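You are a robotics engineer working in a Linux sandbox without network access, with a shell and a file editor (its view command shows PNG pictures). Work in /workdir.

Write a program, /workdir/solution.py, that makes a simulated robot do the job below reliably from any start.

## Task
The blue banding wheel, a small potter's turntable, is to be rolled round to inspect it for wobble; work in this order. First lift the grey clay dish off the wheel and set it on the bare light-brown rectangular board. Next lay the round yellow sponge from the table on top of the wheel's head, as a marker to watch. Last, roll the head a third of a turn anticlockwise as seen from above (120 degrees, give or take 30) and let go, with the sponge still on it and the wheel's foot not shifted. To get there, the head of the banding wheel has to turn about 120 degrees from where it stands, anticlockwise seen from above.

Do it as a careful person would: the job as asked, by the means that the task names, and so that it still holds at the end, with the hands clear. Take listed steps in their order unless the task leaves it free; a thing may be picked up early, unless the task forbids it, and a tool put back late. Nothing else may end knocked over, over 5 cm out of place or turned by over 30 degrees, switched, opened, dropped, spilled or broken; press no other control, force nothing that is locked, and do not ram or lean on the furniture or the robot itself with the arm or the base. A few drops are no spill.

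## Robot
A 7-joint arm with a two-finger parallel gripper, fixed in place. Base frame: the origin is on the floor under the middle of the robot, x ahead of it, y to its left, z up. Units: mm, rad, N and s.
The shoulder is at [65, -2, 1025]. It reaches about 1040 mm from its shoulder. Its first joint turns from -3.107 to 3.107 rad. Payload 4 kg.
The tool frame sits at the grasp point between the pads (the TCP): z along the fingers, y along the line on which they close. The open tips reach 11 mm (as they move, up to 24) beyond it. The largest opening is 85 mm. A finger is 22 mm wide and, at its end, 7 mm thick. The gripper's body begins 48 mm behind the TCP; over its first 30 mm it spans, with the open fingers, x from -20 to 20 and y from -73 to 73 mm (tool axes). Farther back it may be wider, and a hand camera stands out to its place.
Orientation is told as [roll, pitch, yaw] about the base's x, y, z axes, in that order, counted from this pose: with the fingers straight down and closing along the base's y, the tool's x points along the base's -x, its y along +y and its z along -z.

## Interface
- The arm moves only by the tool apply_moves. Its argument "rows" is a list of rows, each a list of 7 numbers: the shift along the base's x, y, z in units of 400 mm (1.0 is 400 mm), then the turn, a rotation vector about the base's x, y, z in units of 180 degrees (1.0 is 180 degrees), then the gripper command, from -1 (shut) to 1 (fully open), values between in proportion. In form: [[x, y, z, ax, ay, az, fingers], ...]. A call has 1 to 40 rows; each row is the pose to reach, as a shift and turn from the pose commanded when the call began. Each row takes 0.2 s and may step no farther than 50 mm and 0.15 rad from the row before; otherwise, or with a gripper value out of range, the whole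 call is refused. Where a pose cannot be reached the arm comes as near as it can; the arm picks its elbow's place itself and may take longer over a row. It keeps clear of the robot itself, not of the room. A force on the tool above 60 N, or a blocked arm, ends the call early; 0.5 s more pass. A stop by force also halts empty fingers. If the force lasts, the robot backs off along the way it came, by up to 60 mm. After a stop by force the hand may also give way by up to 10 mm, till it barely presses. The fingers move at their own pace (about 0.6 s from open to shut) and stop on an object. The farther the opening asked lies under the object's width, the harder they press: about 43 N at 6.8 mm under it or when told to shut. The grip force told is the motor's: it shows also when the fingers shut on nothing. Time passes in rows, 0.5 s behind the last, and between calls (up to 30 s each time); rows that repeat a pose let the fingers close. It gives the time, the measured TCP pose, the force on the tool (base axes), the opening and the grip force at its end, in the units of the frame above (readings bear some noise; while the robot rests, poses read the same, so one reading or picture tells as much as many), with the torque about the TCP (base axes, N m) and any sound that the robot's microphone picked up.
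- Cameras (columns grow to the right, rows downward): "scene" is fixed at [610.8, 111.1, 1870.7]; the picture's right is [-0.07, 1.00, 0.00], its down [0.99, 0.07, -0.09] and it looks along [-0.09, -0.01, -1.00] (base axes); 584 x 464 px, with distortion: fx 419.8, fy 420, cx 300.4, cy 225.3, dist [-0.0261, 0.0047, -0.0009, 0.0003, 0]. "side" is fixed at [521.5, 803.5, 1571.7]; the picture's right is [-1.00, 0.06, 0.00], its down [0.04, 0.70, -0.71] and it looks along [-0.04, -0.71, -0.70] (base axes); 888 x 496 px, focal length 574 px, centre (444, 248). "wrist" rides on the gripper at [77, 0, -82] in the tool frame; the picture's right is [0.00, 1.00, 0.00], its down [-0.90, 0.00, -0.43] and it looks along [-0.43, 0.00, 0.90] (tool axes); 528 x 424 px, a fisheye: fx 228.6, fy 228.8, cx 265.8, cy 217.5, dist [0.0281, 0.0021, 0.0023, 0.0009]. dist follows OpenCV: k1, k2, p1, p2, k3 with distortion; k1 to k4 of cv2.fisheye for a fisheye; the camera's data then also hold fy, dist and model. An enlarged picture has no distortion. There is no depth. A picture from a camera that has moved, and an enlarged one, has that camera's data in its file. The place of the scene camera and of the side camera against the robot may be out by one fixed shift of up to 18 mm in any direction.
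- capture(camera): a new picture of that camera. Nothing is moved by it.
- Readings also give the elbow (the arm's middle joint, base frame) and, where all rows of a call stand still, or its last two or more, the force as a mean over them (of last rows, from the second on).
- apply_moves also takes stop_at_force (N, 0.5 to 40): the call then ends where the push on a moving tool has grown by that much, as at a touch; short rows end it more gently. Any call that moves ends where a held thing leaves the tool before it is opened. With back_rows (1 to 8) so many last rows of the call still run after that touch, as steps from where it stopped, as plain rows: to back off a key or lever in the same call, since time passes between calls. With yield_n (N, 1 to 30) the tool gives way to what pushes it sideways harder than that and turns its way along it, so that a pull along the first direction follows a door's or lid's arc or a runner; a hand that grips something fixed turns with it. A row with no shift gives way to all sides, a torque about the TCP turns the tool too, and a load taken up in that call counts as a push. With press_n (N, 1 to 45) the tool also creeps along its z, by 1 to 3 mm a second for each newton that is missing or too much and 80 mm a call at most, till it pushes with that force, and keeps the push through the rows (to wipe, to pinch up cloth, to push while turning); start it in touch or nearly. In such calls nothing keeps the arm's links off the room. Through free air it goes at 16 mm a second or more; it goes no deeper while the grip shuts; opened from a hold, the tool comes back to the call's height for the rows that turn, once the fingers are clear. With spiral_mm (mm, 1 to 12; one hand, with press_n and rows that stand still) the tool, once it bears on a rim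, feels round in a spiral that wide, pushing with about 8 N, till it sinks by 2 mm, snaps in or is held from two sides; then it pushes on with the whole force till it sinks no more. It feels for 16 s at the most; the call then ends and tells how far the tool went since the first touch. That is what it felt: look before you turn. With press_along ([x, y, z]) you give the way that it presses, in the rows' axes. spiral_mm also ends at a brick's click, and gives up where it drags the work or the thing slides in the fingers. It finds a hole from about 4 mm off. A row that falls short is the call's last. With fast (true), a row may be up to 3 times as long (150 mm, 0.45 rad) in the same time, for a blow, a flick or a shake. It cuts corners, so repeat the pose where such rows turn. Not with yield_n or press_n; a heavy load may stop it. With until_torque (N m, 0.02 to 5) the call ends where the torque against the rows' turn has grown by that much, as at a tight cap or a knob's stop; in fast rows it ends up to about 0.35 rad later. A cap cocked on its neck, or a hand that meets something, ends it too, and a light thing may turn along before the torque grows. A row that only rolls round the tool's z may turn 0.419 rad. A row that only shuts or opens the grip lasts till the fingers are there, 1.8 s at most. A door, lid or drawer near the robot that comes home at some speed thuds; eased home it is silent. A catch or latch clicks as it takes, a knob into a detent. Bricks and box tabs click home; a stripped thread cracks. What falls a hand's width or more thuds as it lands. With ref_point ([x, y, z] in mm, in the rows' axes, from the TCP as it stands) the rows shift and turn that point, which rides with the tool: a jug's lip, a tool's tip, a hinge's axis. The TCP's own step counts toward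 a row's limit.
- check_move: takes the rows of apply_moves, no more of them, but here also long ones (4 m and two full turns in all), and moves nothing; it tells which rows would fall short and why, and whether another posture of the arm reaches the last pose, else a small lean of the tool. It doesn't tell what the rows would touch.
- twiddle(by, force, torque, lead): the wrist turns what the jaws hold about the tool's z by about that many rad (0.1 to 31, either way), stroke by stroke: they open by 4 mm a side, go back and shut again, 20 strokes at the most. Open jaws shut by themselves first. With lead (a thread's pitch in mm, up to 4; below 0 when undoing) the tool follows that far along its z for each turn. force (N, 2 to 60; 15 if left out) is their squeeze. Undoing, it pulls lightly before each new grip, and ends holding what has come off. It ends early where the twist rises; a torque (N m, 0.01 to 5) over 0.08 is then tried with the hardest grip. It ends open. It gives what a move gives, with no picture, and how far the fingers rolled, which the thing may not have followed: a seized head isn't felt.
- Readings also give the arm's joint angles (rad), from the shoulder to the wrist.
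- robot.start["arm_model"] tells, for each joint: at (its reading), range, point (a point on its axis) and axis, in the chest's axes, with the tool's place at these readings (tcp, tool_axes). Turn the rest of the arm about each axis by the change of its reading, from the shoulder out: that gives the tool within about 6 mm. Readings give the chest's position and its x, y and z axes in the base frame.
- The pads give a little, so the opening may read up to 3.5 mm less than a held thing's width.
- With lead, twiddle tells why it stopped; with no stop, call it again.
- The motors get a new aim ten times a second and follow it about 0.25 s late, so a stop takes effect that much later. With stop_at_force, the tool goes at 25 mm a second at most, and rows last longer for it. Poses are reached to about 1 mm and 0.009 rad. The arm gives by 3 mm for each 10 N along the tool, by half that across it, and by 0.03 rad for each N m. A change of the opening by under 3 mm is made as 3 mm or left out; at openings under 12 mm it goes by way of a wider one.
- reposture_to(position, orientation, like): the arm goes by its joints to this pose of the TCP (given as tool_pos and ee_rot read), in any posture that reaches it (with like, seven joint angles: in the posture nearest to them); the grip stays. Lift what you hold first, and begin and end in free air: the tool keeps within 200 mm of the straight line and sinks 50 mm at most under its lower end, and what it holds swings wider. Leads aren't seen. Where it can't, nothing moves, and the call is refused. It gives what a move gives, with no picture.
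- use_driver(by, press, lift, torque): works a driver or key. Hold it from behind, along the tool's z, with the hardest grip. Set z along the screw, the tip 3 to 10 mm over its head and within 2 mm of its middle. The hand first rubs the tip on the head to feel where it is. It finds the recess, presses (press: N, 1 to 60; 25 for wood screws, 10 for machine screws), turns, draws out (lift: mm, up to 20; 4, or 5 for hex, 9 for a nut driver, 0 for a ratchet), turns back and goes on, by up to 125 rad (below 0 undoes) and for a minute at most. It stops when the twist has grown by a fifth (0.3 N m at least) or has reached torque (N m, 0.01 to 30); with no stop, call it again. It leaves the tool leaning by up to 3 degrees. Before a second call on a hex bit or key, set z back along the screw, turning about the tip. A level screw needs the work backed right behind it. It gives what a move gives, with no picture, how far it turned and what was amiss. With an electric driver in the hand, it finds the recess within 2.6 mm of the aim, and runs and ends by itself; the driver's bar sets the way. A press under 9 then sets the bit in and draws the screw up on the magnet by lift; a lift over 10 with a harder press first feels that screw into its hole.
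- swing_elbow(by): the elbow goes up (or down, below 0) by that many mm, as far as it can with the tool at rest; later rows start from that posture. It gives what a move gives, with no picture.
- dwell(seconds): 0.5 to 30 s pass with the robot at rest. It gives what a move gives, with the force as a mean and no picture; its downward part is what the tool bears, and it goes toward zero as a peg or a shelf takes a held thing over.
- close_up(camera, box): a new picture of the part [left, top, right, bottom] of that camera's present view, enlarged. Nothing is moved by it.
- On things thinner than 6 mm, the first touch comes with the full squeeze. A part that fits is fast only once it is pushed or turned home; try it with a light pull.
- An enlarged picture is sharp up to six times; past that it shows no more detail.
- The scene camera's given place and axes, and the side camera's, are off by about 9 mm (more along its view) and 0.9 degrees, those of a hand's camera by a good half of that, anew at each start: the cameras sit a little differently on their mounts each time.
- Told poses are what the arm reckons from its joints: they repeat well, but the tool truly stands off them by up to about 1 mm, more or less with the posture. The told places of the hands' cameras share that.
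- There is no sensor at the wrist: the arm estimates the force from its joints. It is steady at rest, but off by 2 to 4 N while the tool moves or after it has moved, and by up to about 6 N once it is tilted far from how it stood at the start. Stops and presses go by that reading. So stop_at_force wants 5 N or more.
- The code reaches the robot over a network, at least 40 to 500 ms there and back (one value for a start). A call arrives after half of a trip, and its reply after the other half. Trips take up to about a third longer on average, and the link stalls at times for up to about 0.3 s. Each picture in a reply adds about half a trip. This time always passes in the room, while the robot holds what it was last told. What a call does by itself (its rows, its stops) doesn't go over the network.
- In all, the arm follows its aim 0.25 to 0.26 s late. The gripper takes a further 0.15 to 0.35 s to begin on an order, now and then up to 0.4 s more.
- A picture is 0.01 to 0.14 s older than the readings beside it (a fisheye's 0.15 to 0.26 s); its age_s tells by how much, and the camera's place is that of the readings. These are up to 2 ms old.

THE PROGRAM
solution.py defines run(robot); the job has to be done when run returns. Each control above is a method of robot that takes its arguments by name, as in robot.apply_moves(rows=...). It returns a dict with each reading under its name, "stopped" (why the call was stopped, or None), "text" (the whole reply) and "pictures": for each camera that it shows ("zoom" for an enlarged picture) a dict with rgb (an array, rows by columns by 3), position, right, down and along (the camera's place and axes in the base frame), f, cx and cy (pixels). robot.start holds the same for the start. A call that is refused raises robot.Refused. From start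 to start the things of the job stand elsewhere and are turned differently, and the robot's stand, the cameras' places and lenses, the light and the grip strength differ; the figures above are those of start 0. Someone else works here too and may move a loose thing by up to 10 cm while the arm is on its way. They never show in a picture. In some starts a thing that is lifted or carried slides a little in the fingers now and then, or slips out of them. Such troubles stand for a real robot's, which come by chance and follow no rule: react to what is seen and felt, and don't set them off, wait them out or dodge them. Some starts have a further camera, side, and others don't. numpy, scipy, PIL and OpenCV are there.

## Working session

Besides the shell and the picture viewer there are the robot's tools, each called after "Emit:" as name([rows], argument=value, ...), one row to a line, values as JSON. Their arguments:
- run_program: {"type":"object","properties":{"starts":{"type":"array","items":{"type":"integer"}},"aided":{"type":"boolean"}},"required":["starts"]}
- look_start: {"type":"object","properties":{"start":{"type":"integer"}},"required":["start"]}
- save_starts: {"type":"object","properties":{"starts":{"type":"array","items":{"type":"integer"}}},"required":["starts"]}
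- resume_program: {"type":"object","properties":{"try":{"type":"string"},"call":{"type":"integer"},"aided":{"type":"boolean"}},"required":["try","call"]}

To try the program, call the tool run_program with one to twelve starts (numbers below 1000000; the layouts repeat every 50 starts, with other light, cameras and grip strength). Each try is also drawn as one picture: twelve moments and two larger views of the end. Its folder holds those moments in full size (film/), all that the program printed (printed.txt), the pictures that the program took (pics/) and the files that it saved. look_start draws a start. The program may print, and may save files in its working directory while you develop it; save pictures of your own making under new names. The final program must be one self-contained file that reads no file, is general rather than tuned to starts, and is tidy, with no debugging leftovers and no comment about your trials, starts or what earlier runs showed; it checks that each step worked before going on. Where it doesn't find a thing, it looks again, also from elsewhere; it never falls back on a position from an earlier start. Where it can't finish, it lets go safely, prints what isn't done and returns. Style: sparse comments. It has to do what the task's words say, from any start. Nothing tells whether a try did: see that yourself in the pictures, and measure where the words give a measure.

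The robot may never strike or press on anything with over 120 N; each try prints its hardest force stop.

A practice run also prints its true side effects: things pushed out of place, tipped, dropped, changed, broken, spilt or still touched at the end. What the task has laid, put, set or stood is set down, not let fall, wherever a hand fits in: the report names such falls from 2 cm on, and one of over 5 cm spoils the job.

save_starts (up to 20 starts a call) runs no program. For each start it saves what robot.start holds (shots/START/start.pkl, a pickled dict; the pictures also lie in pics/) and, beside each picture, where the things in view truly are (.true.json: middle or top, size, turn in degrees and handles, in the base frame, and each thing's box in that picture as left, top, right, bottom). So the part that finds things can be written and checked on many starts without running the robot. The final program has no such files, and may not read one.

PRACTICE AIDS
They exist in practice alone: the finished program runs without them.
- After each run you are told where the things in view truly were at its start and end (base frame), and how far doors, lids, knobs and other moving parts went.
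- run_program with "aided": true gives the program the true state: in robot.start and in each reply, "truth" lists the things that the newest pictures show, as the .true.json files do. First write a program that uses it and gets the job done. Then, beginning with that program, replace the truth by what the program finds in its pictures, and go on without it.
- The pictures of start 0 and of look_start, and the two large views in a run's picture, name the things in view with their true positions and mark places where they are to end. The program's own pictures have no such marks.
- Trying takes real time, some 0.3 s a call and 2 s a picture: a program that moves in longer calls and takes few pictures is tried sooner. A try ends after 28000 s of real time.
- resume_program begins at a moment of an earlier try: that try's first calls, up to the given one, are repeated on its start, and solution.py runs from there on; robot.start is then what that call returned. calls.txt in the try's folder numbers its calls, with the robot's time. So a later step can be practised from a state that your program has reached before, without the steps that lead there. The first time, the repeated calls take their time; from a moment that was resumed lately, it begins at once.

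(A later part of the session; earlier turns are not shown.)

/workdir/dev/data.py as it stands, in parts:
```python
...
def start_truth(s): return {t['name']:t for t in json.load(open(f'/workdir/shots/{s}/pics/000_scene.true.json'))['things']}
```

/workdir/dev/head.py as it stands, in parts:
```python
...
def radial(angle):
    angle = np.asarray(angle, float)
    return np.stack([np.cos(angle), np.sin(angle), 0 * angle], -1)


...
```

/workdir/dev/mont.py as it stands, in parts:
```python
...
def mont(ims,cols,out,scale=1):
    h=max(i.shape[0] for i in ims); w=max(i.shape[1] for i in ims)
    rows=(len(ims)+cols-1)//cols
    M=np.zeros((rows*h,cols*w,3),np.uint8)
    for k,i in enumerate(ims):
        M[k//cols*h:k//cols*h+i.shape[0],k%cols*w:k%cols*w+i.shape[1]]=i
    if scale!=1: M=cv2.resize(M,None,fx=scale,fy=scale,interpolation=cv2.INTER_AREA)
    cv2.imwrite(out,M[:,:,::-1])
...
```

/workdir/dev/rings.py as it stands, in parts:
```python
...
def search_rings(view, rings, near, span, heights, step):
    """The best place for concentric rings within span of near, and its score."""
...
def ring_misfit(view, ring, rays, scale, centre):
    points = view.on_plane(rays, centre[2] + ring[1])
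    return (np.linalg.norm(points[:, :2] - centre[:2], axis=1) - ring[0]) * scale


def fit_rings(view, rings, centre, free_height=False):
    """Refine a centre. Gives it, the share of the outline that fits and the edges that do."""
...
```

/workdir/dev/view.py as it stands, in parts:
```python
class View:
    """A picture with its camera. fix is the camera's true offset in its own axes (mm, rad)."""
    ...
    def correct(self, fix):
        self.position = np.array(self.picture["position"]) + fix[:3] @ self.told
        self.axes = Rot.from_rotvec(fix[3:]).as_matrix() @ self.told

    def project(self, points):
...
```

```bash
cd /workdir; ls -la . dev; cat solution.py
```

```text
.:
total 40
drwxr-xr-x  7 agent agent 4096 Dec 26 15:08 .
drwxr-xr-x 22 root  root  4096 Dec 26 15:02 ..
drwxr-xr-x  2 agent agent 4096 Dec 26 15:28 dev
drwxr-xr-x  2 agent agent 4096 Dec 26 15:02 pics
drwxr-xr-x 17 agent agent 4096 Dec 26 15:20 runs
drwxr-xr-x 22 agent agent 4096 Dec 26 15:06 shots
-rw-r--r--  1 agent agent 9759 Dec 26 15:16 solution.py
drwxr-xr-x  3 agent agent 4096 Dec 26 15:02 start0

dev:
total 7308
drwxr-xr-x 2 agent agent    4096 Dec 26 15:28 .
drwxr-xr-x 7 agent agent    4096 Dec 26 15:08 ..
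-rw-r--r-- 1 agent agent     488 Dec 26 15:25 data.py
-rw-r--r-- 1 agent agent     934 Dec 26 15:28 head.py
-rw-r--r-- 1 agent agent    2358 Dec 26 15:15 kin.py
-rw-r--r-- 1 agent agent    2738 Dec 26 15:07 lib0.py
-rw-r--r-- 1 agent agent 2835500 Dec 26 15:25 m1.png
-rw-r--r-- 1 agent agent  803777 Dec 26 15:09 m2.png
-rw-r--r-- 1 agent agent 3773786 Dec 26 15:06 m3.png
-rw-r--r-- 1 agent agent     227 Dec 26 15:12 mm.py
-rw-r--r-- 1 agent agent     819 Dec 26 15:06 mont.py
-rw-r--r-- 1 agent agent    3389 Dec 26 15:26 rings.py
-rw-r--r-- 1 agent agent     772 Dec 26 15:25 t1.py
-rw-r--r-- 1 agent agent    1018 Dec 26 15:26 t2.py
-rw-r--r-- 1 agent agent    1343 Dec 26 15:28 t3.py
-rw-r--r-- 1 agent agent    1312 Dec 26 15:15 t_kin.py
-rw-r--r-- 1 agent agent    4318 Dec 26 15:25 view.py
import numpy as np, cv2, pickle
from scipy.spatial.transform import Rotation as Rot
R0=np.diag([-1.,1,-1])
def rot_of(e): return Rot.from_euler('xyz',e).as_matrix()@R0
def eul_of(R): return Rot.from_matrix(R@R0.T).as_euler('xyz')
def unit(v): v=np.array(v,float); return v/np.linalg.norm(v)
def frame(z,y):
    z=unit(z); y=np.array(y,float); y=unit(y-z*(y@z)); return np.stack([np.cross(y,z),y,z],1)
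def project(cam,P):
    P=np.atleast_2d(np.array(P,float))-cam['position']
    x,y,z=P@cam['right'],P@cam['down'],P@cam['along']
    d=cam.get('dist')
    if cam.get('model')=='fisheye':
        r=np.hypot(x,y)+1e-9; t=np.arctan2(r,z); t2=t*t
        s=t*(1+t2*(d[0]+t2*(d[1]+t2*(d[2]+t2*d[3]))))/r
        u,v=x*s,y*s
    else:
        u,v=x/z,y/z
        if d is not None:
            r2=u*u+v*v; k=1+r2*(d[0]+r2*(d[1]+r2*d[4]))
            u,v=u*k+2*d[2]*u*v+d[3]*(r2+2*u*u), v*k+d[2]*(r2+2*v*v)+2*d[3]*u*v
    return np.stack([cam['cx']+cam['f']*u,cam['cy']+cam.get('fy',cam['f'])*v],1)
class Arm:
    def __init__(s,robot):
        s.r=robot; s.last=robot.start; s.g=min(1,robot.start['finger_gap']/42.5-1); s.n=0
    @property
    def p(s): return np.array(s.last['tool_pos'],float)
    @property
    def R(s): return rot_of(s.last['ee_rot'])
    def say(s,tag=''):
        l=s.last
        print(tag,'t',l['t'],'pos',l['tool_pos'],'rot',l['ee_rot'],'F',l['ft_force'],'T',l['ft_torque'],'gap',l['finger_gap'],l['finger_force'],'q',l['joint angles'],'stop',l['stopped'],l.get('sound'))
    def rows(s,p,R,g,step=40,astep=0.12):
        d=np.array(p,float)-s.p; w=Rot.from_matrix(R@s.R.T).as_rotvec()
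        n=int(max(1,np.ceil(np.linalg.norm(d)/step),np.ceil(np.linalg.norm(w)/astep)))
        n=min(n,40)
        return [list(d*k/n/400)+list(w*k/n/np.pi)+[g] for k in range(1,n+1)]
    def go(s,p=None,R=None,gap=None,step=40,hold=0,**kw):
        if gap is not None: s.g=gap/42.5-1
        rows=s.rows(s.p if p is None else p,s.R if R is None else R,s.g,step)
        rows+= [rows[-1]]*hold
        s.last=s.r.apply_moves(rows=[[float(x) for x in r] for r in rows],**kw); s.say('go'); return s.last
    def zoom(s,camname,cam,P,half,tag):
        c=project(cam,P)[0]
        h,w=cam['rgb'].shape[:2]
        box=[int(max(0,c[0]-half)),int(max(0,c[1]-half)),int(min(w,c[0]+half)),int(min(h,c[1]+half))]
        z=s.r.close_up(camera=camname,box=box)['pictures']['zoom']
        s.save(z,tag); return z
    def save(s,pic,tag):
        cv2.imwrite(f'my_{tag}.png',pic['rgb'][:,:,::-1]); pickle.dump(pic,open(f'my_{tag}.pkl','wb'))
    def cap(s,cam,tag):
        r=s.r.capture(camera=cam); s.cap_reply=r; p=r['pictures'][cam]; s.save(p,tag); return p
def truth(rep,name):
    return [t for t in rep['truth'] if t['name']==name][0]
class Kinematics:
    def __init__(self, start):
        model = start["arm_model"]
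        chest, axes = np.array(start["chest position"]), np.array(start["chest axes"])
        self.at = np.array(model["at"])
        self.low, self.high = np.array(model["range"]).T
        self.points = np.array(model["point"]) @ axes + chest
        self.axes = np.array(model["axis"]) @ axes
        self.tcp = np.array(model["tcp"]) @ axes + chest
        self.tool = Rot.from_matrix((np.array(model["tool_axes"]) @ axes).T).as_matrix()
        self.shoulder = self.points[1]

    def forward(self, q):
        turns = Rot.from_rotvec(self.axes * (q - self.at)[:, None]).as_matrix()
        R, t, points, axes = np.eye(3), np.zeros(3), [], []
        for point, axis, turn in zip(self.points, self.axes, turns):
            points.append(R @ point + t)
            axes.append(R @ axis)
            t = t + R @ (point - turn @ point)
            R = R @ turn
        return R @ self.tcp + t, R @ self.tool, np.array(points), np.array(axes)

    def solve(self, p, R, seed=None):
        """Joint angles with the elbow up, or None."""
        if seed is None:
            wrist = p - 310 * R[:, 2] - self.shoulder
            found = [self.solve(p, R, np.array([np.arctan2(wrist[1], wrist[0]), 0.6, 0, 1.6, 0, bend, 0]))
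                     for bend in (-0.6, 0.6)]
            return max((q for q in found if q is not None), key=self.ease, default=None)
        q = np.array(seed, float)
        for step in range(60):
            tcp, tool, points, axes = self.forward(q)
            error = np.r_[(p - tcp) / 300, Rot.from_matrix(R @ tool.T).as_rotvec()]
            if step > 5 and np.abs(error).max() < 2e-3:
                return q
            J = np.vstack([np.cross(axes, tcp - points).T / 300, axes.T])
            inverse = J.T @ np.linalg.inv(J @ J.T + 1e-3 * np.eye(6))
            relax = -q * np.array([0, 0, 0.3, 0, 0.1, 0, 0]) * (step < 20)
            change = inverse @ (error - J @ relax) + relax
            q = np.clip(q + change * min(1, 0.4 / (np.abs(change).max() + 1e-9)), self.low, self.high)
        return None

    def ease(self, q):
        """How far the posture keeps from joint limits and a stretched elbow, in rad."""
        return min(np.min(q - self.low), np.min(self.high - q), q[3] - 0.25, 0.5) - 0.05 * (abs(q[2]) + abs(q[4]))
Z=np.array([0,0,1.]); D=np.radians
def hand(az,pitch,roll=0):
    u=np.array([np.cos(az),np.sin(az),0]); z=u*np.cos(pitch)-Z*np.sin(pitch); x=u*np.sin(pitch)+Z*np.cos(pitch)
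    return np.stack([x,np.cross(z,x),z],1)@Rot.from_rotvec([0,0,roll]).as_matrix()
def run(robot):
    a=Arm(robot); k=Kinematics(robot.start); known={}
    def note(rep):
        for t in rep.get('truth',[]): known[t['name']]=t
    def tr(tag=''):
        print('   TRUTH',tag,known['clay dish']['centre'],known['clay dish']['tilt'],known['spare board']['centre'],known['round sponge']['centre'],known['head of the banding wheel']['centre'],known['head of the banding wheel']['now'])
    def cap(cam,tag):
        p=a.cap(cam,tag); note(a.cap_reply); tr(tag); pickle.dump(dict(known),open(f'my_{tag}_truth.pkl','wb')); return p
    def travel(p,R):
        q=k.solve(p,R); print('travel',p.round(),None if q is None else q.round(2))
        try:
            a.last=robot.reposture_to(position=[float(x) for x in p],orientation=[float(x) for x in eul_of(R)],like=[float(x) for x in q]); a.say('rep')
        except robot.Refused as e:
            print('refused',e); a.go(p,R)
    def ease(poses):
        qs=[k.solve(p,R) for p,R in poses]
        return min(-9 if q is None else k.ease(q) for q in qs)
    note(robot.start); P=robot.start['pictures']
    W=np.array(known['banding wheel']['top']); B=np.array(known['spare board']['centre']); B[2]=787
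    th=D(32); s=1
    def grasp(C,az):
        R=hand(az,th,s*np.pi/2); u=unit([R[0,2],R[1,2],0]); n=u*np.sin(th)+Z*np.cos(th)
        return C-u*70+Z*15.5+n*3.5-24*R[:,2],R
    def best(C,pref):
        sc=[]
        for az in range(0,121,10):
            p,R=grasp(C,D(az)); sc.append((min(.35,ease([(p,R),(p-R[:,2]*60+Z*60,R)]))-abs(az-pref)*.002,az))
        return D(max(sc)[1])
    az2=best(B,85); az1=best(W,np.degrees(az2)-10); print('az',np.degrees([az1,az2]))
    e=np.arctan2(W[1],W[0]-60)
    for i,(az,pi,ro) in enumerate([(e-D(15),55,0),(e+D(10),55,-90*s),(az1,45,90*s)]):
        R=hand(az,D(pi),D(ro)); travel(W-170*R[:,2],R)
        w=cap('wrist',f'v{i}'); a.zoom('wrist',w,W,115,f'v{i}z')
        if i==0: cap('scene','sc0')
    C=np.array(known['clay dish']['centre']); C[2]=880
    p,R=grasp(C,az1); z=R[:,2]
    a.go(p-z*70+Z*15,R,gap=18)
    w=cap('wrist','v3'); a.zoom('wrist',w,W,150,'v3z')
    C=np.array(known['clay dish']['centre']); C[2]=880
    p,R=grasp(C,az1)
    a.go(p-z*30,R); a.go(p,R,stop_at_force=8); a.go(gap=0,hold=3); cap('wrist','g1')
    a.go(p+Z*35,R,step=8); cap('wrist','g2'); cap('scene','sc1')
    B=np.array(known['spare board']['centre']); B[2]=787
    p2,R2=grasp(B,az2)
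    a.go(np.r_[p2[:2],p[2]+35],R2,step=20); cap('wrist','g3'); cap('scene','sc2')
    B=np.array(known['spare board']['centre']); B[2]=787
    p2,R2=grasp(B,az2)
    a.go(p2+Z*25,R2,step=15); cap('wrist','g4')
    a.go(p2-Z*4,R2,step=3,stop_at_force=6); w=cap('wrist','g5'); a.zoom('side',P['side'],a.p,90,'g5s')
    a.go(gap=16,hold=3); cap('wrist','g6')
    a.go(a.p-R2[:,2]*45,R2,step=8); cap('wrist','g7')
    a.go(a.p+Z*110,R2,gap=85); cap('wrist','g8')
    S=np.array(known['round sponge']['centre']); e2=np.arctan2(S[1],S[0]-60)
    R=hand(e2,D(50)); z=R[:,2]
    travel(S-z*150+Z*30,R); w=cap('wrist','s0'); a.zoom('wrist',w,S,80,'s0z'); cap('scene','sc3')
    S=np.array(known['round sponge']['centre'])
    a.go(S-z*70,R); w=cap('wrist','s1'); a.zoom('wrist',w,S,100,'s1z')
    S=np.array(known['round sponge']['centre'])
    a.go(S-z*7,R,stop_at_force=8); cap('wrist','s2')
    for g in (70,62,55):
        a.go(gap=g,hold=2)
    cap('wrist','s3')
    a.go(a.p+Z*140,R,step=20); cap('wrist','s4')
    W=np.array(known['banding wheel']['top'])
    R=hand(e,D(50)); z=R[:,2]
    f0=e+np.pi-D(60); rad=lambda f: np.array([np.cos(f),np.sin(f),0])
    G=W-22*rad(f0)+Z*18-z*7
    a.go(G+Z*40,R,step=25); cap('wrist','p0')
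    a.go(G,R,step=4,stop_at_force=6); cap('wrist','p1')
    a.go(gap=85,hold=3); cap('wrist','p2')
    a.go(a.p-z*70,R,step=15); cap('wrist','p3')
    a.go(W-z*170,R,gap=85); w=cap('wrist','p4'); a.zoom('wrist',w,W,115,'p4z')
    tipoff=24*z-11*R[:,0]
    r=78
    a.go(W+r*rad(f0)-tipoff+Z*15,R,gap=0); cap('wrist','t0')
    a.go(a.p-Z*22,R,step=2,stop_at_force=5); cap('wrist','t1')
    rows=[list(map(float,r*(rad(f0+D(120)*(1-np.cos(np.pi*i/36))/2)-rad(f0))/400))+[0,0,0,-1] for i in range(1,37)]
    a.last=robot.apply_moves(rows=rows+rows[-1:]*2,press_n=6,press_along=[0,0,-1]); a.say('turn'); print(a.last['text']); cap('wrist','t2')
    a.go(a.p+Z*20,R,step=4); cap('wrist','t3')
    a.go(W-z*170,R,gap=85); w=cap('wrist','t4'); a.zoom('wrist',w,W,115,'t4z'); cap('scene','sc4')
```

```bash
cd /workdir/dev; for f in head.py view.py rings.py data.py t3.py mm.py; do echo "#### $f"; cat $f; done; nproc
```

```text
#### head.py
"""Clear the banding wheel, lay the sponge on it and roll its head a third of a turn."""
import cv2
import numpy as np
from scipy import ndimage
from scipy.optimize import least_squares
from scipy.spatial.transform import Rotation as Rot

UP = np.array([0.0, 0.0, 1.0])
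DOWN_POSE = np.diag([-1.0, 1.0, -1.0])
rad = np.radians

# Sizes of the things, mm.
HEAD_R, HEAD_FACE_R, WHEEL_H = 102.0, 99.2, 100.0
DISH_R, DISH_RIM_H, DISH_FLOOR_R, DISH_FLOOR_H = 84.8, 22.0, 54.7, 4.5
BOARD_HALF, BOARD_H = np.array([140.0, 120.0]), 7.0
SPONGE_R, SPONGE_MID_H = 38.0, 18.0


def radial(angle):
    angle = np.asarray(angle, float)
    return np.stack([np.cos(angle), np.sin(angle), 0 * angle], -1)


def bearing(v):
    return np.arctan2(v[1], v[0])


def wrap(angle):
    return (angle + np.pi) % (2 * np.pi) - np.pi


def apart(a, b):
    return np.hypot(a[0] - b[0], a[1] - b[1])


def at_height(p, z):
    return np.array([p[0], p[1], z])

#### view.py

class View:
    """A picture with its camera. fix is the camera's true offset in its own axes (mm, rad)."""

    def __init__(self, picture, fix=np.zeros(6)):
        self.picture = picture
        self.log = np.log(picture["rgb"].astype(np.float32) + 8)
        self.focal = np.array([picture["f"], picture.get("fy", picture["f"])])
        self.middle = np.array([picture["cx"], picture["cy"]])
        self.dist = np.array(picture.get("dist", np.zeros(5)), float)
        self.fisheye = picture.get("model") == "fisheye"
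        self.told = Rot.from_matrix([picture["right"], picture["down"], picture["along"]]).as_matrix()
        self.correct(fix)

    def correct(self, fix):
        self.position = np.array(self.picture["position"]) + fix[:3] @ self.told
        self.axes = Rot.from_rotvec(fix[3:]).as_matrix() @ self.told

    def project(self, points):
        x, y, z = np.moveaxis((points - self.position) @ self.axes.T, -1, 0)
        k = self.dist
        if self.fisheye:
            r = np.hypot(x, y) + 1e-9
            t = np.arctan2(r, z)
            scale = t * np.polyval([*k[3::-1], 1], t * t) / r
            u, v, seen = x * scale, y * scale, t < 1.15
        else:
            u, v = x / np.maximum(z, 1), y / np.maximum(z, 1)
            r2 = u * u + v * v
            scale, seen = np.polyval([k[4], k[1], k[0], 1], r2), (z > 1) & (r2 < 4)
            u, v = (u * scale + 2 * k[2] * u * v + k[3] * (r2 + 2 * u * u),
                    v * scale + 2 * k[3] * u * v + k[2] * (r2 + 2 * v * v))
        return np.where(seen[..., None], np.stack([u, v], -1) * self.focal + self.middle, -1e4)

    def rays(self, pixels):
        """Directions through pixels, in the camera's axes."""
        flat = ((pixels - self.middle) / self.focal).reshape(-1, 1, 2)
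        undistort = cv2.fisheye.undistortPoints if self.fisheye else cv2.undistortPoints
        flat = undistort(flat, np.eye(3), self.dist).reshape(-1, 2)
        return np.c_[flat, np.ones(len(flat))]

    def on_plane(self, rays, z):
        rays = rays @ self.axes
        return self.position + rays * ((z - self.position[2]) / rays[:, 2:])

    def sample(self, pixels, blur=0.7):
        """Log colours at a grid of pixels, and which of them lie in the picture."""
        pixels = pixels.astype(np.float32)
        inside = ((pixels > 1) & (pixels < np.array(self.log.shape[1::-1]) - 2)).all(-1)
        image = cv2.GaussianBlur(self.log, (0, 0), blur)
        return cv2.remap(image, pixels, None, cv2.INTER_LINEAR, borderMode=cv2.BORDER_REPLICATE), inside

    def plan(self, centre, half, step):
        """The level plane through centre as seen from above: log colours, validity, points."""
        span = np.arange(-half, half + step / 2, step)
        points = centre + np.stack([*np.meshgrid(span, span), np.zeros((len(span),) * 2)], -1)
        pixels_per_step = self.focal[0] * step / np.linalg.norm(centre - self.position)
        return *self.sample(self.project(points), max(0.6, 0.45 * pixels_per_step)), points

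    def edges(self, points, outward, channel, reach, least):
        """The steepest outward fall of a colour channel within reach px of an outline's points.

        Gives the rays through the edges, px per mm across them and the points' indices."""
        at = self.project(points)
        tangent = self.project(points + np.cross(UP, outward)) - at
        normal = tangent[:, ::-1] * [1, -1] / (np.linalg.norm(tangent, axis=1, keepdims=True) + 1e-9)
        scale = ((self.project(points + outward) - at) * normal).sum(1)
        normal *= np.sign(scale)[:, None]
        offsets = np.arange(-reach - 1, reach + 1.01, 0.5)
        colours, inside = self.sample(at[:, None] + offsets[:, None] * normal[:, None])
        profile = colours @ channel
        fall = profile[:, :-2] - profile[:, 2:]
        peak = fall[:, 1:-1].argmax(1) + 1
        before, top, after = (fall[np.arange(len(at)), peak + i] for i in (-1, 0, 1))
        good = np.flatnonzero(inside.all(1) & (top > least) & (top >= before) & (top >= after))
        shift = offsets[peak + 1] + 0.25 * (before - after) / np.minimum(before - 2 * top + after, -1e-6)
        if not len(good):
            return np.zeros((0, 3)), np.zeros(0), good
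        return self.rays((at + shift[:, None] * normal)[good]), np.abs(scale[good]), good

#### rings.py

GREY, RED, BLUE = np.ones(3) / 3, np.array([1.0, 0, 0]), np.array([0, 0, 1.0])
# An outline: radius, height, the channel that falls outward across it, a clear fall's size.
HEAD_FACE = (HEAD_FACE_R, 0.0, RED, 0.08)
HEAD_SIDE = (HEAD_R, -4.0, BLUE - RED, 0.06)
DISH_FLOOR = (DISH_FLOOR_R, DISH_FLOOR_H, GREY, 0.015)
DISH_RIM_ON_HEAD = (DISH_R, DISH_RIM_H, RED - BLUE, 0.02)


def falls(colours, valid, channel, clear):
    """The direction in which a channel falls, at a length that levels off at 1."""
    image = (colours @ channel).astype(np.float32)
    gx, gy = (-cv2.Sobel(image, cv2.CV_32F, *d) / 8 for d in ((1, 0), (0, 1)))
    weight = cv2.erode(valid.astype(np.uint8), np.ones((3, 3))) / (np.hypot(gx, gy) + clear / 2)
    return (gx * weight).astype(np.float32), (gy * weight).astype(np.float32)


def correlate(field, points, outward, step):
    """At each place, how well a field of falls agrees with an outline around it."""
    half = int(np.abs(points[:, :2]).max() / step) + 2
    cols, rows = (np.rint(points[:, :2] / step).astype(int) + half).T
    score = 0
    for part, along in zip(field, outward.T):
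        kernel = np.zeros((2 * half + 1,) * 2, np.float32)
        np.add.at(kernel, (rows, cols), along / len(points))
        score = score + cv2.filter2D(part, -1, kernel, borderType=cv2.BORDER_CONSTANT)
    return score


def search_rings(view, rings, near, span, heights, step):
    """The best place for concentric rings within span of near, and its score."""
    outward = radial(np.linspace(0, 2 * np.pi, 240, endpoint=False))
    best = (None, -1.0)
    for z in heights:
        score = 0
        for r, h, channel, clear in rings:
            colours, valid, points = view.plan(at_height(near, z + h), span + HEAD_R + 10, step)
            score = score + correlate(falls(colours, valid, channel, clear), r * outward, outward, step)
        score[np.linalg.norm(points[..., :2] - near[:2], axis=-1) > span] = -1
        peak = np.unravel_index(score.argmax(), score.shape)
        if score[peak] / len(rings) > best[1]:
            best = (at_height(points[peak], z), score[peak] / len(rings))
    return best


def ring_misfit(view, ring, rays, scale, centre):
    points = view.on_plane(rays, centre[2] + ring[1])
    return (np.linalg.norm(points[:, :2] - centre[:2], axis=1) - ring[0]) * scale


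def fit_rings(view, rings, centre, free_height=False):
    """Refine a centre. Gives it, the share of the outline that fits and the edges that do."""
    outward = radial(np.linspace(0, 2 * np.pi, 120, endpoint=False))
    free = 3 if free_height else 2
    for reach in (5, 3, 2):
        found = [(ring, *view.edges(centre + ring[0] * outward + ring[1] * UP, outward, ring[2],
                                    reach, ring[3] / 2)[:2]) for ring in rings]
        if sum(len(edge[1]) for edge in found) < 20:
            return centre, 0.0, []

        def misfit(x):
            return np.concatenate([ring_misfit(view, *edge, np.r_[x, centre[free:]]) for edge in found])
        fit = least_squares(misfit, centre[:free], loss="cauchy", f_scale=reach / 5)
        centre = np.r_[fit.x, centre[free:]]
    close = [np.abs(ring_misfit(view, *edge, centre)) < 1.0 for edge in found]
    found = [(ring, rays[ok], scale[ok]) for (ring, rays, scale), ok in zip(found, close)]
    return centre, np.mean([ok.sum() for ok in close]) / len(outward), found

#### data.py
import pickle,glob,json,os
def rundir(s): return '/workdir/runs/004_start0' if s==0 else f'/workdir/runs/005_start{s}'
def pic(s,tag): return pickle.load(open(f'{rundir(s)}/my_{tag}.pkl','rb'))
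def tru(s,tag): return pickle.load(open(f'{rundir(s)}/my_{tag.rstrip("z")}_truth.pkl','rb'))
def start(s): return pickle.load(open(f'/workdir/shots/{s}/start.pkl','rb'))
def start_truth(s): return {t['name']:t for t in json.load(open(f'/workdir/shots/{s}/pics/000_scene.true.json'))['things']}
#### t3.py
for f in ('head','view','rings','data'): exec(open(f'/workdir/dev/{f}.py').read())
np.set_printoptions(precision=1,suppress=True,linewidth=200)
G=[]
for s in range(13):
    W=np.array(start_truth(s)['banding wheel']['top']); obs=[]
    for t in ('v0','v1','v2'):
        v=View(pic(s,t))
        c,sc=search_rings(v,[HEAD_FACE,DISH_FLOOR],W+[20,30,0],130,np.arange(840,921,4),2)
        v=View(pic(s,t+'z'))
        c,s1,e=fit_rings(v,[HEAD_FACE,DISH_FLOOR,DISH_RIM_ON_HEAD],c,True)
        obs+=[(v,k,ee[1],ee[2]) for k,ee in enumerate(e)]
    def mis(x,free):
        g=x[9:] if free else [HEAD_FACE_R,DISH_FLOOR_R,DISH_FLOOR_H,DISH_R,DISH_RIM_H]
        rings=[(g[0],0),(g[1],g[2]),(g[3],g[4])]; out=[]
        for v,k,r,sc in obs:
            v.correct(x[:6]); out.append(ring_misfit(v,rings[k],r,sc,x[6:9]))
        return np.concatenate(out+[x[:3]/4*.5,x[3:6]/.008*.5])
    f=least_squares(mis,np.r_[np.zeros(6),c,HEAD_FACE_R,DISH_FLOOR_R,DISH_FLOOR_H,DISH_R,DISH_RIM_H],args=(1,),loss='cauchy',f_scale=1,x_scale='jac')
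    g=least_squares(mis,np.r_[np.zeros(6),c],args=(0,),loss='cauchy',f_scale=1,x_scale='jac')
    print(s,f.x[:3],np.degrees(f.x[3:6]),f.x[6:9]-W,f.x[9:],f'{np.std(f.fun):.2f}','|',g.x[:3],np.degrees(g.x[3:6]),g.x[6:9]-W,f'{np.std(g.fun):.2f}')
    G.append(f.x[9:])
print(np.mean(G,0).round(2).tolist(),np.std(G,0))
#### mm.py
import sys; sys.path.insert(0,'/workdir/dev')
from mont import mont; import cv2
# usage: mm.py cols scale files...
mont([cv2.imread(f)[:,:,::-1] for f in sys.argv[3:]],int(sys.argv[1]),'/workdir/dev/m1.png',float(sys.argv[2]))
2
```

View /workdir/start0/pics/000_scene.png

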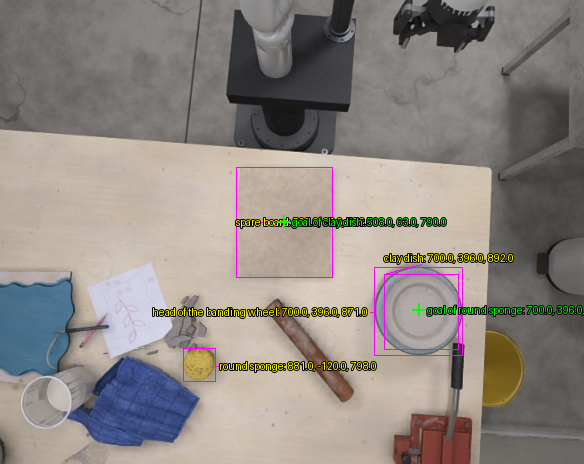

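```bash
cd /workdir/dev; python3 mm.py 3 1 ../runs/005_start3/my_v0z.png ../runs/005_start3/my_v1z.png ../runs/005_start3/my_v2z.png ../runs/005_start7/my_v0z.png ../runs/005_start7/my_v1z.png ../runs/005_start7/my_v3z.png; cat mont.py; cat ../shots/0/pics/000_scene.true.json | head -c 5000
```

```text
import pickle,sys,cv2,numpy as np
def mont(ims,cols,out,scale=1):
    h=max(i.shape[0] for i in ims); w=max(i.shape[1] for i in ims)
    rows=(len(ims)+cols-1)//cols
    M=np.zeros((rows*h,cols*w,3),np.uint8)
    for k,i in enumerate(ims):
        M[k//cols*h:k//cols*h+i.shape[0],k%cols*w:k%cols*w+i.shape[1]]=i
    if scale!=1: M=cv2.resize(M,None,fx=scale,fy=scale,interpolation=cv2.INTER_AREA)
    cv2.imwrite(out,M[:,:,::-1])
if __name__=='__main__':
    cam=sys.argv[1]; ids=[int(a) for a in sys.argv[4:]]
    ims=[]
    for i in ids:
        s=pickle.load(open(f'/workdir/shots/{i}/start.pkl','rb'))
        if cam not in s['pictures']: continue
        im=s['pictures'][cam]['rgb'].copy()
        cv2.putText(im,str(i),(5,25),0,0.9,(255,0,0),2)
        ims.append(im)
    mont(ims,int(sys.argv[3]),sys.argv[2])
{"time_s": 0.0, "things": [{"name": "clay dish", "centre": [700.0, 396.0, 892.0], "size": [170.0, 170.0, 24.0], "yaw": -90.0, "tilt": 0, "foot_top_z": [880.0, 904.0], "box": [384, 274, 458, 349]}, {"name": "spare board", "centre": [508.0, 63.0, 783.0], "size": [280.0, 240.0, 7.0], "yaw": -177.0, "tilt": 0, "foot_top_z": [780.0, 787.0], "box": [236, 167, 332, 277]}, {"name": "round sponge", "centre": [881.0, -120.0, 798.0], "corners": [[913.0, -139.0, 798.0], [897.0, -86.0, 799.0], [846.0, -103.0, 798.0], [865.0, -154.0, 798.0]], "top_z": 817.0, "box": [183, 348, 215, 381]}, {"name": "banding wheel", "top": [700.0, 396.0, 880.0], "size": [140.0, 140.0], "yaw": -90.0}, {"name":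 "head of the banding wheel", "centre": [700.0, 396.0, 871.0], "handles": [[598.0, 396.0, 874.0]], "moves": "turns", "axis": [0.0, 0.0, 1.0], "pivot": [700.0, 396.0, 860.0], "now": -0.0, "shut_open": [0.0, 360.0], "box": [374, 267, 462, 355]}]}
```

View /workdir/dev/m1.png

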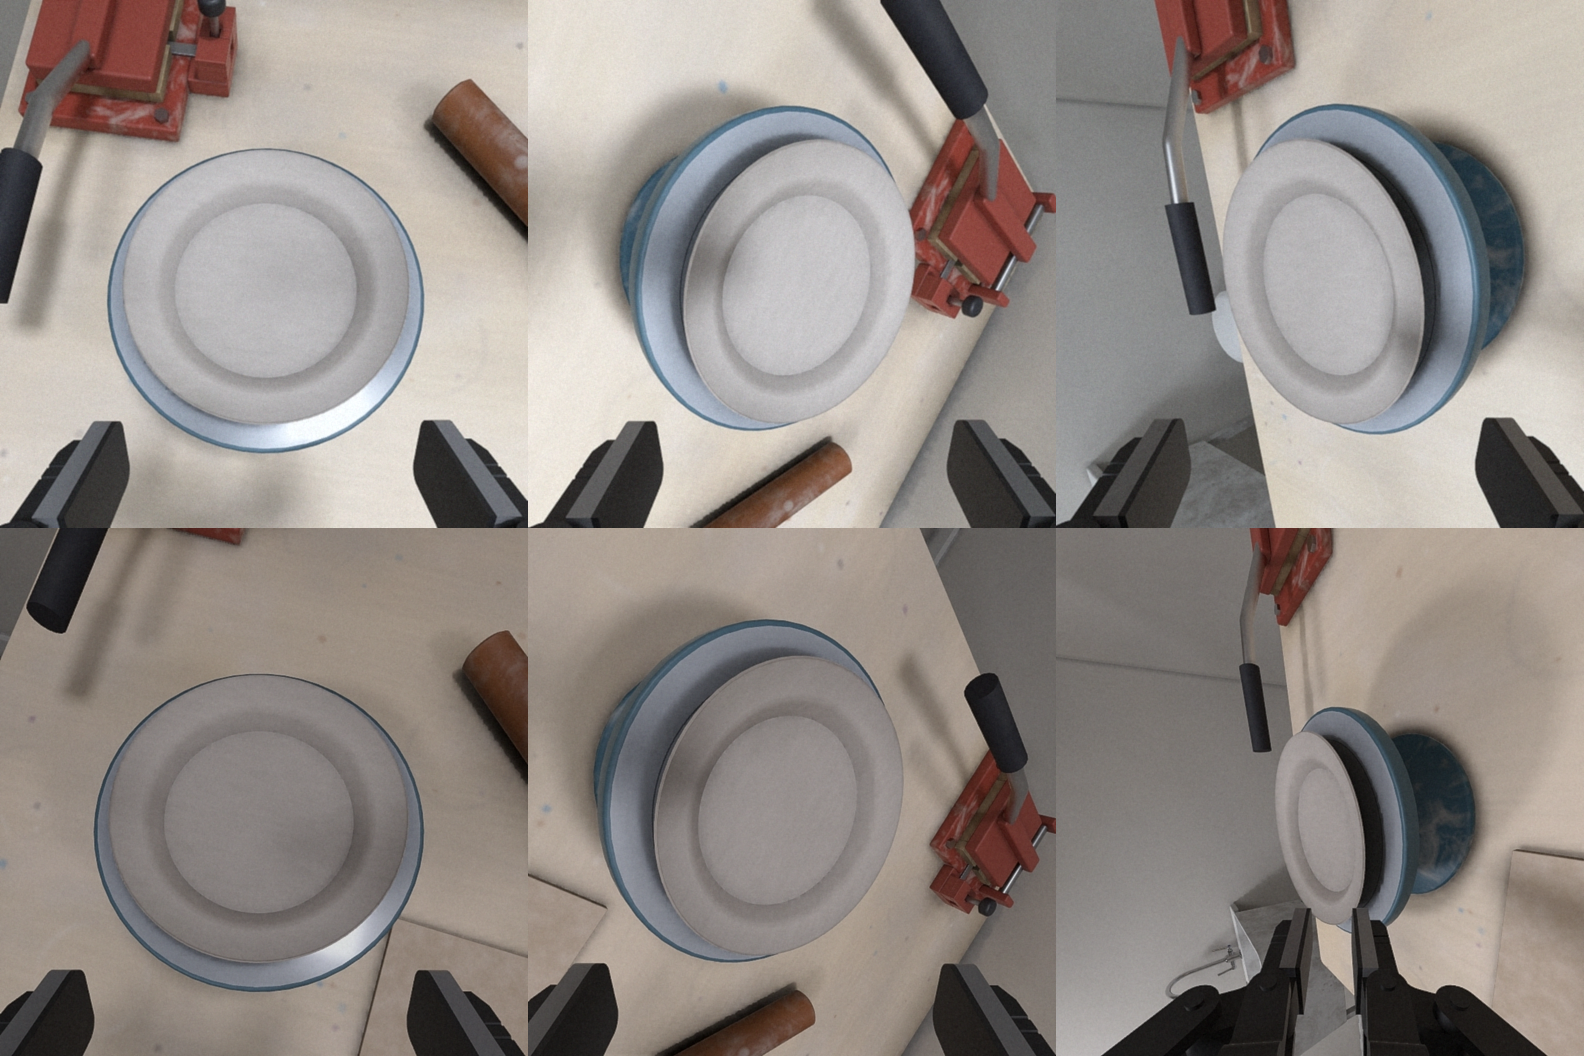

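```bash
cd /workdir/dev; cat > t4.py <<'EOF'
for f in ('head','view','rings','data'): exec(open(f'/workdir/dev/{f}.py').read())
np.set_printoptions(precision=2,suppress=True,linewidth=200)
import os
if not os.path.exists('obs.pkl'):
    O={}
    for s in range(13):
        W=np.array(start_truth(s)['banding wheel']['top'])
        for t in ('v0','v1','v2','v3'):
            try: v=View(pic(s,t))
            except FileNotFoundError: continue
            c,sc=search_rings(v,[HEAD_FACE,DISH_FLOOR],W+[20,30,0],130,np.arange(840,921,4),2)
            O[s,t]=(c,sc)
    pickle.dump(O,open('obs.pkl','wb'))
O=pickle.load(open('obs.pkl','rb'))
for (s,t),(c,sc) in O.items():
    if s>5: break
    W=np.array(start_truth(s)['banding wheel']['top'])
    v=View(pic(s,t+'z'))
    c,s1,e=fit_rings(v,[HEAD_FACE,DISH_FLOOR,DISH_RIM_ON_HEAD],c,True)
    if not e: continue
    def mis(x):
        g=x[6:]
        rings=[(HEAD_FACE_R,0),(g[0],g[1]),(g[2],g[3])]
        v.correct(np.r_[0,0,0,x[3:6]])
        return np.concatenate([ring_misfit(v,rings[k],ee[1],ee[2],x[:3]) for k,ee in enumerate(e)]+[x[3:6]/.01*.1])
    f=least_squares(mis,np.r_[c,0,0,0,DISH_FLOOR_R,DISH_FLOOR_H,DISH_R,DISH_RIM_H],loss='cauchy',f_scale=.5,x_scale='jac')
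    print(s,t,[len(ee[1]) for ee in e],c-W,f.x[:3]-W,np.degrees(f.x[3:6]),f.x[6:],f'{np.std(f.fun):.2f}',v.picture.get('age_s'))
EOF
python3 t4.py
```

```text
0 v0 [117, 20, 61] [ 7.29  4.33 -2.95] [ 3.86  3.39 -4.53] [ 0.77  0.01 -0.  ] [54.54  5.29 84.81 21.23] 0.31 0.191
0 v1 [36, 43, 68] [-4.72  5.39 -9.43] [-5.7   4.9  -9.85] [-0.05  0.25  0.08] [54.74  4.37 84.58 22.02] 0.38 0.191
0 v2 [45, 47, 14] [ 4.9   3.76 -0.79] [ 5.57  4.3  -1.45] [-0.11  0.    0.13] [55.05  4.74 85.02 21.97] 0.36 0.188
0 v3 [49, 65, 17] [5.32 3.44 0.72] [ 5.19  6.18 -1.73] [ 0.16  0.09 -0.25] [56.46  5.73 85.53 22.8 ] 0.52 0.196
1 v0 [120, 15, 106] [-4.81  0.82 -9.97] [-3.73  3.91 -8.9 ] [-0.33  0.59 -0.09] [54.27  5.26 84.93 20.66] 0.30 0.22
1 v1 [25, 39, 67] [ 3.68 -9.05 -7.1 ] [ 0.6  -9.14 -9.18] [-0.4   0.82  0.06] [54.8   4.55 84.53 21.99] 0.42 0.199
1 v2 [45, 54, 13] [-4.93  5.01  1.92] [-5.76  5.47  1.29] [ 0.15  0.02 -0.16] [55.    4.97 85.11 22.04] 0.37 0.227
1 v3 [42, 52, 21] [-5.51  4.78  2.49] [-5.16  4.11  0.54] [-0.19 -0.54  0.09] [57.95  2.03 84.93 20.61] 0.54 0.218
2 v0 [120, 37, 94] [  2.28   2.77 -11.31] [  3.81   2.28 -10.51] [-0.28 -0.17  0.03] [55.13  4.02 84.96 20.78] 0.35 0.167
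2 v1 [38, 44, 66] [  2.89   3.71 -10.65] [  1.03   3.69 -11.44] [-0.25  0.42 -0.  ] [54.66  4.08 84.49 21.81] 0.36 0.166
2 v2 [51, 51, 16] [-1.14  7.29 -5.99] [-1.12  6.64 -7.35] [-0.08 -0.29 -0.05] [54.75  4.5  84.77 21.77] 0.39 0.192
2 v3 [27, 78, 35] [-2.24  5.27 -2.93] [-2.05  4.89 -2.33] [-0.02  0.07  0.07] [54.63  4.54 84.68 21.69] 0.40 0.183
3 v0 [120, 26, 80] [ 3.31 -0.88 -5.52] [ 3.65 -0.49 -5.18] [-0.08  0.07 -0.01] [54.62  4.65 84.88 20.85] 0.35 0.179
3 v1 [32, 50, 66] [ 4.08  3.28 -4.32] [ 2.25  4.   -5.03] [-0.36  0.37 -0.1 ] [54.6   4.1  84.5  21.94] 0.38 0.162
3 v2 [73, 12, 22] [ 0.29  3.75 -6.57] [ 0.35  3.76 -6.47] [-0.01  0.    0.01] [54.97  3.97 84.96 21.12] 0.41 0.174
3 v3 [35, 68, 16] [ 0.15  1.68 -2.15] [ 0.1   4.69 -3.45] [ 0.11  0.36 -0.02] [56.11  6.12 85.56 23.46] 0.37 0.186
4 v0 [120, 29, 73] [  8.84   1.1  -11.11] [  7.11   3.34 -11.12] [ 0.12  0.55 -0.09] [54.9   3.78 84.85 20.95] 0.29 0.205
4 v1 [78, 8, 24] [  6.69   4.87 -10.62] [  6.3    5.21 -10.74] [-0.11  0.04 -0.06] [54.81  4.45 85.24 20.  ] 0.23 0.187
4 v2 [71, 8, 18] [  1.89   7.4  -10.66] [ 1.26  8.4  -9.41] [ 0.19  0.37 -0.04] [54.51  4.92 85.09 20.62] 0.27 0.202
4 v3 [48, 66, 14] [ 1.81  7.11 -6.03] [ 1.85  9.6  -6.67] [0.08 0.35 0.02] [56.13  5.59 85.69 23.31] 0.56 0.214
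5 v0 [120, 36, 73] [-2.3  -0.13  1.68] [-4.52  0.61  0.91] [ 0.44  0.23 -0.04] [54.71  5.31 84.87 21.12] 0.32 0.22
5 v1 [77, 19, 22] [-3.24  0.45  1.23] [-2.48  0.36  1.88] [ 0.12 -0.2   0.  ] [54.63  5.15 85.21 19.97] 0.31 0.201
5 v2 [72, 9, 17] [-1.68 -1.71  0.5 ] [-2.27 -1.5   0.89] [ 0.14  0.11 -0.1 ] [54.89  3.98 85.16 20.39] 0.35 0.198
5 v3 [38, 65, 20] [-2.16 -4.97  3.43] [-2.31 -2.03  1.62] [ 0.15  0.25 -0.14] [56.56  5.77 85.79 23.73] 0.36 0.198
```

```bash
cd /workdir/dev; cat > t5.py <<'EOF'
for f in ('head','view','rings','data'): exec(open(f'/workdir/dev/{f}.py').read())
from mont import mont
O=pickle.load(open('obs.pkl','rb')); ims=[]
outward = radial(np.linspace(0, 2 * np.pi, 60, endpoint=False))
for s in (1,3):
  for t in ('v0','v1','v2'):
    c,sc=O[s,t]; v=View(pic(s,t+'z'))
    rings=[HEAD_FACE,DISH_FLOOR,DISH_RIM_ON_HEAD]
    c,s1,e=fit_rings(v,rings,c,True)
    im=cv2.resize(v.picture['rgb'][60:470,60:470],None,fx=2,fy=2,interpolation=cv2.INTER_CUBIC)
    for ring,col in zip(rings,[(255,0,0),(0,200,0),(0,0,255)]):
        for p in v.project(c+ring[0]*outward+ring[1]*UP):
            cv2.circle(im,tuple(np.rint(((p-60)*2+.5)*16).astype(int)),20,col,-1,cv2.LINE_AA,4)
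    ims.append(im)
mont(ims,3,'m1.png',0.8)
EOF
python3 t5.py
```

```text
(no output)
```

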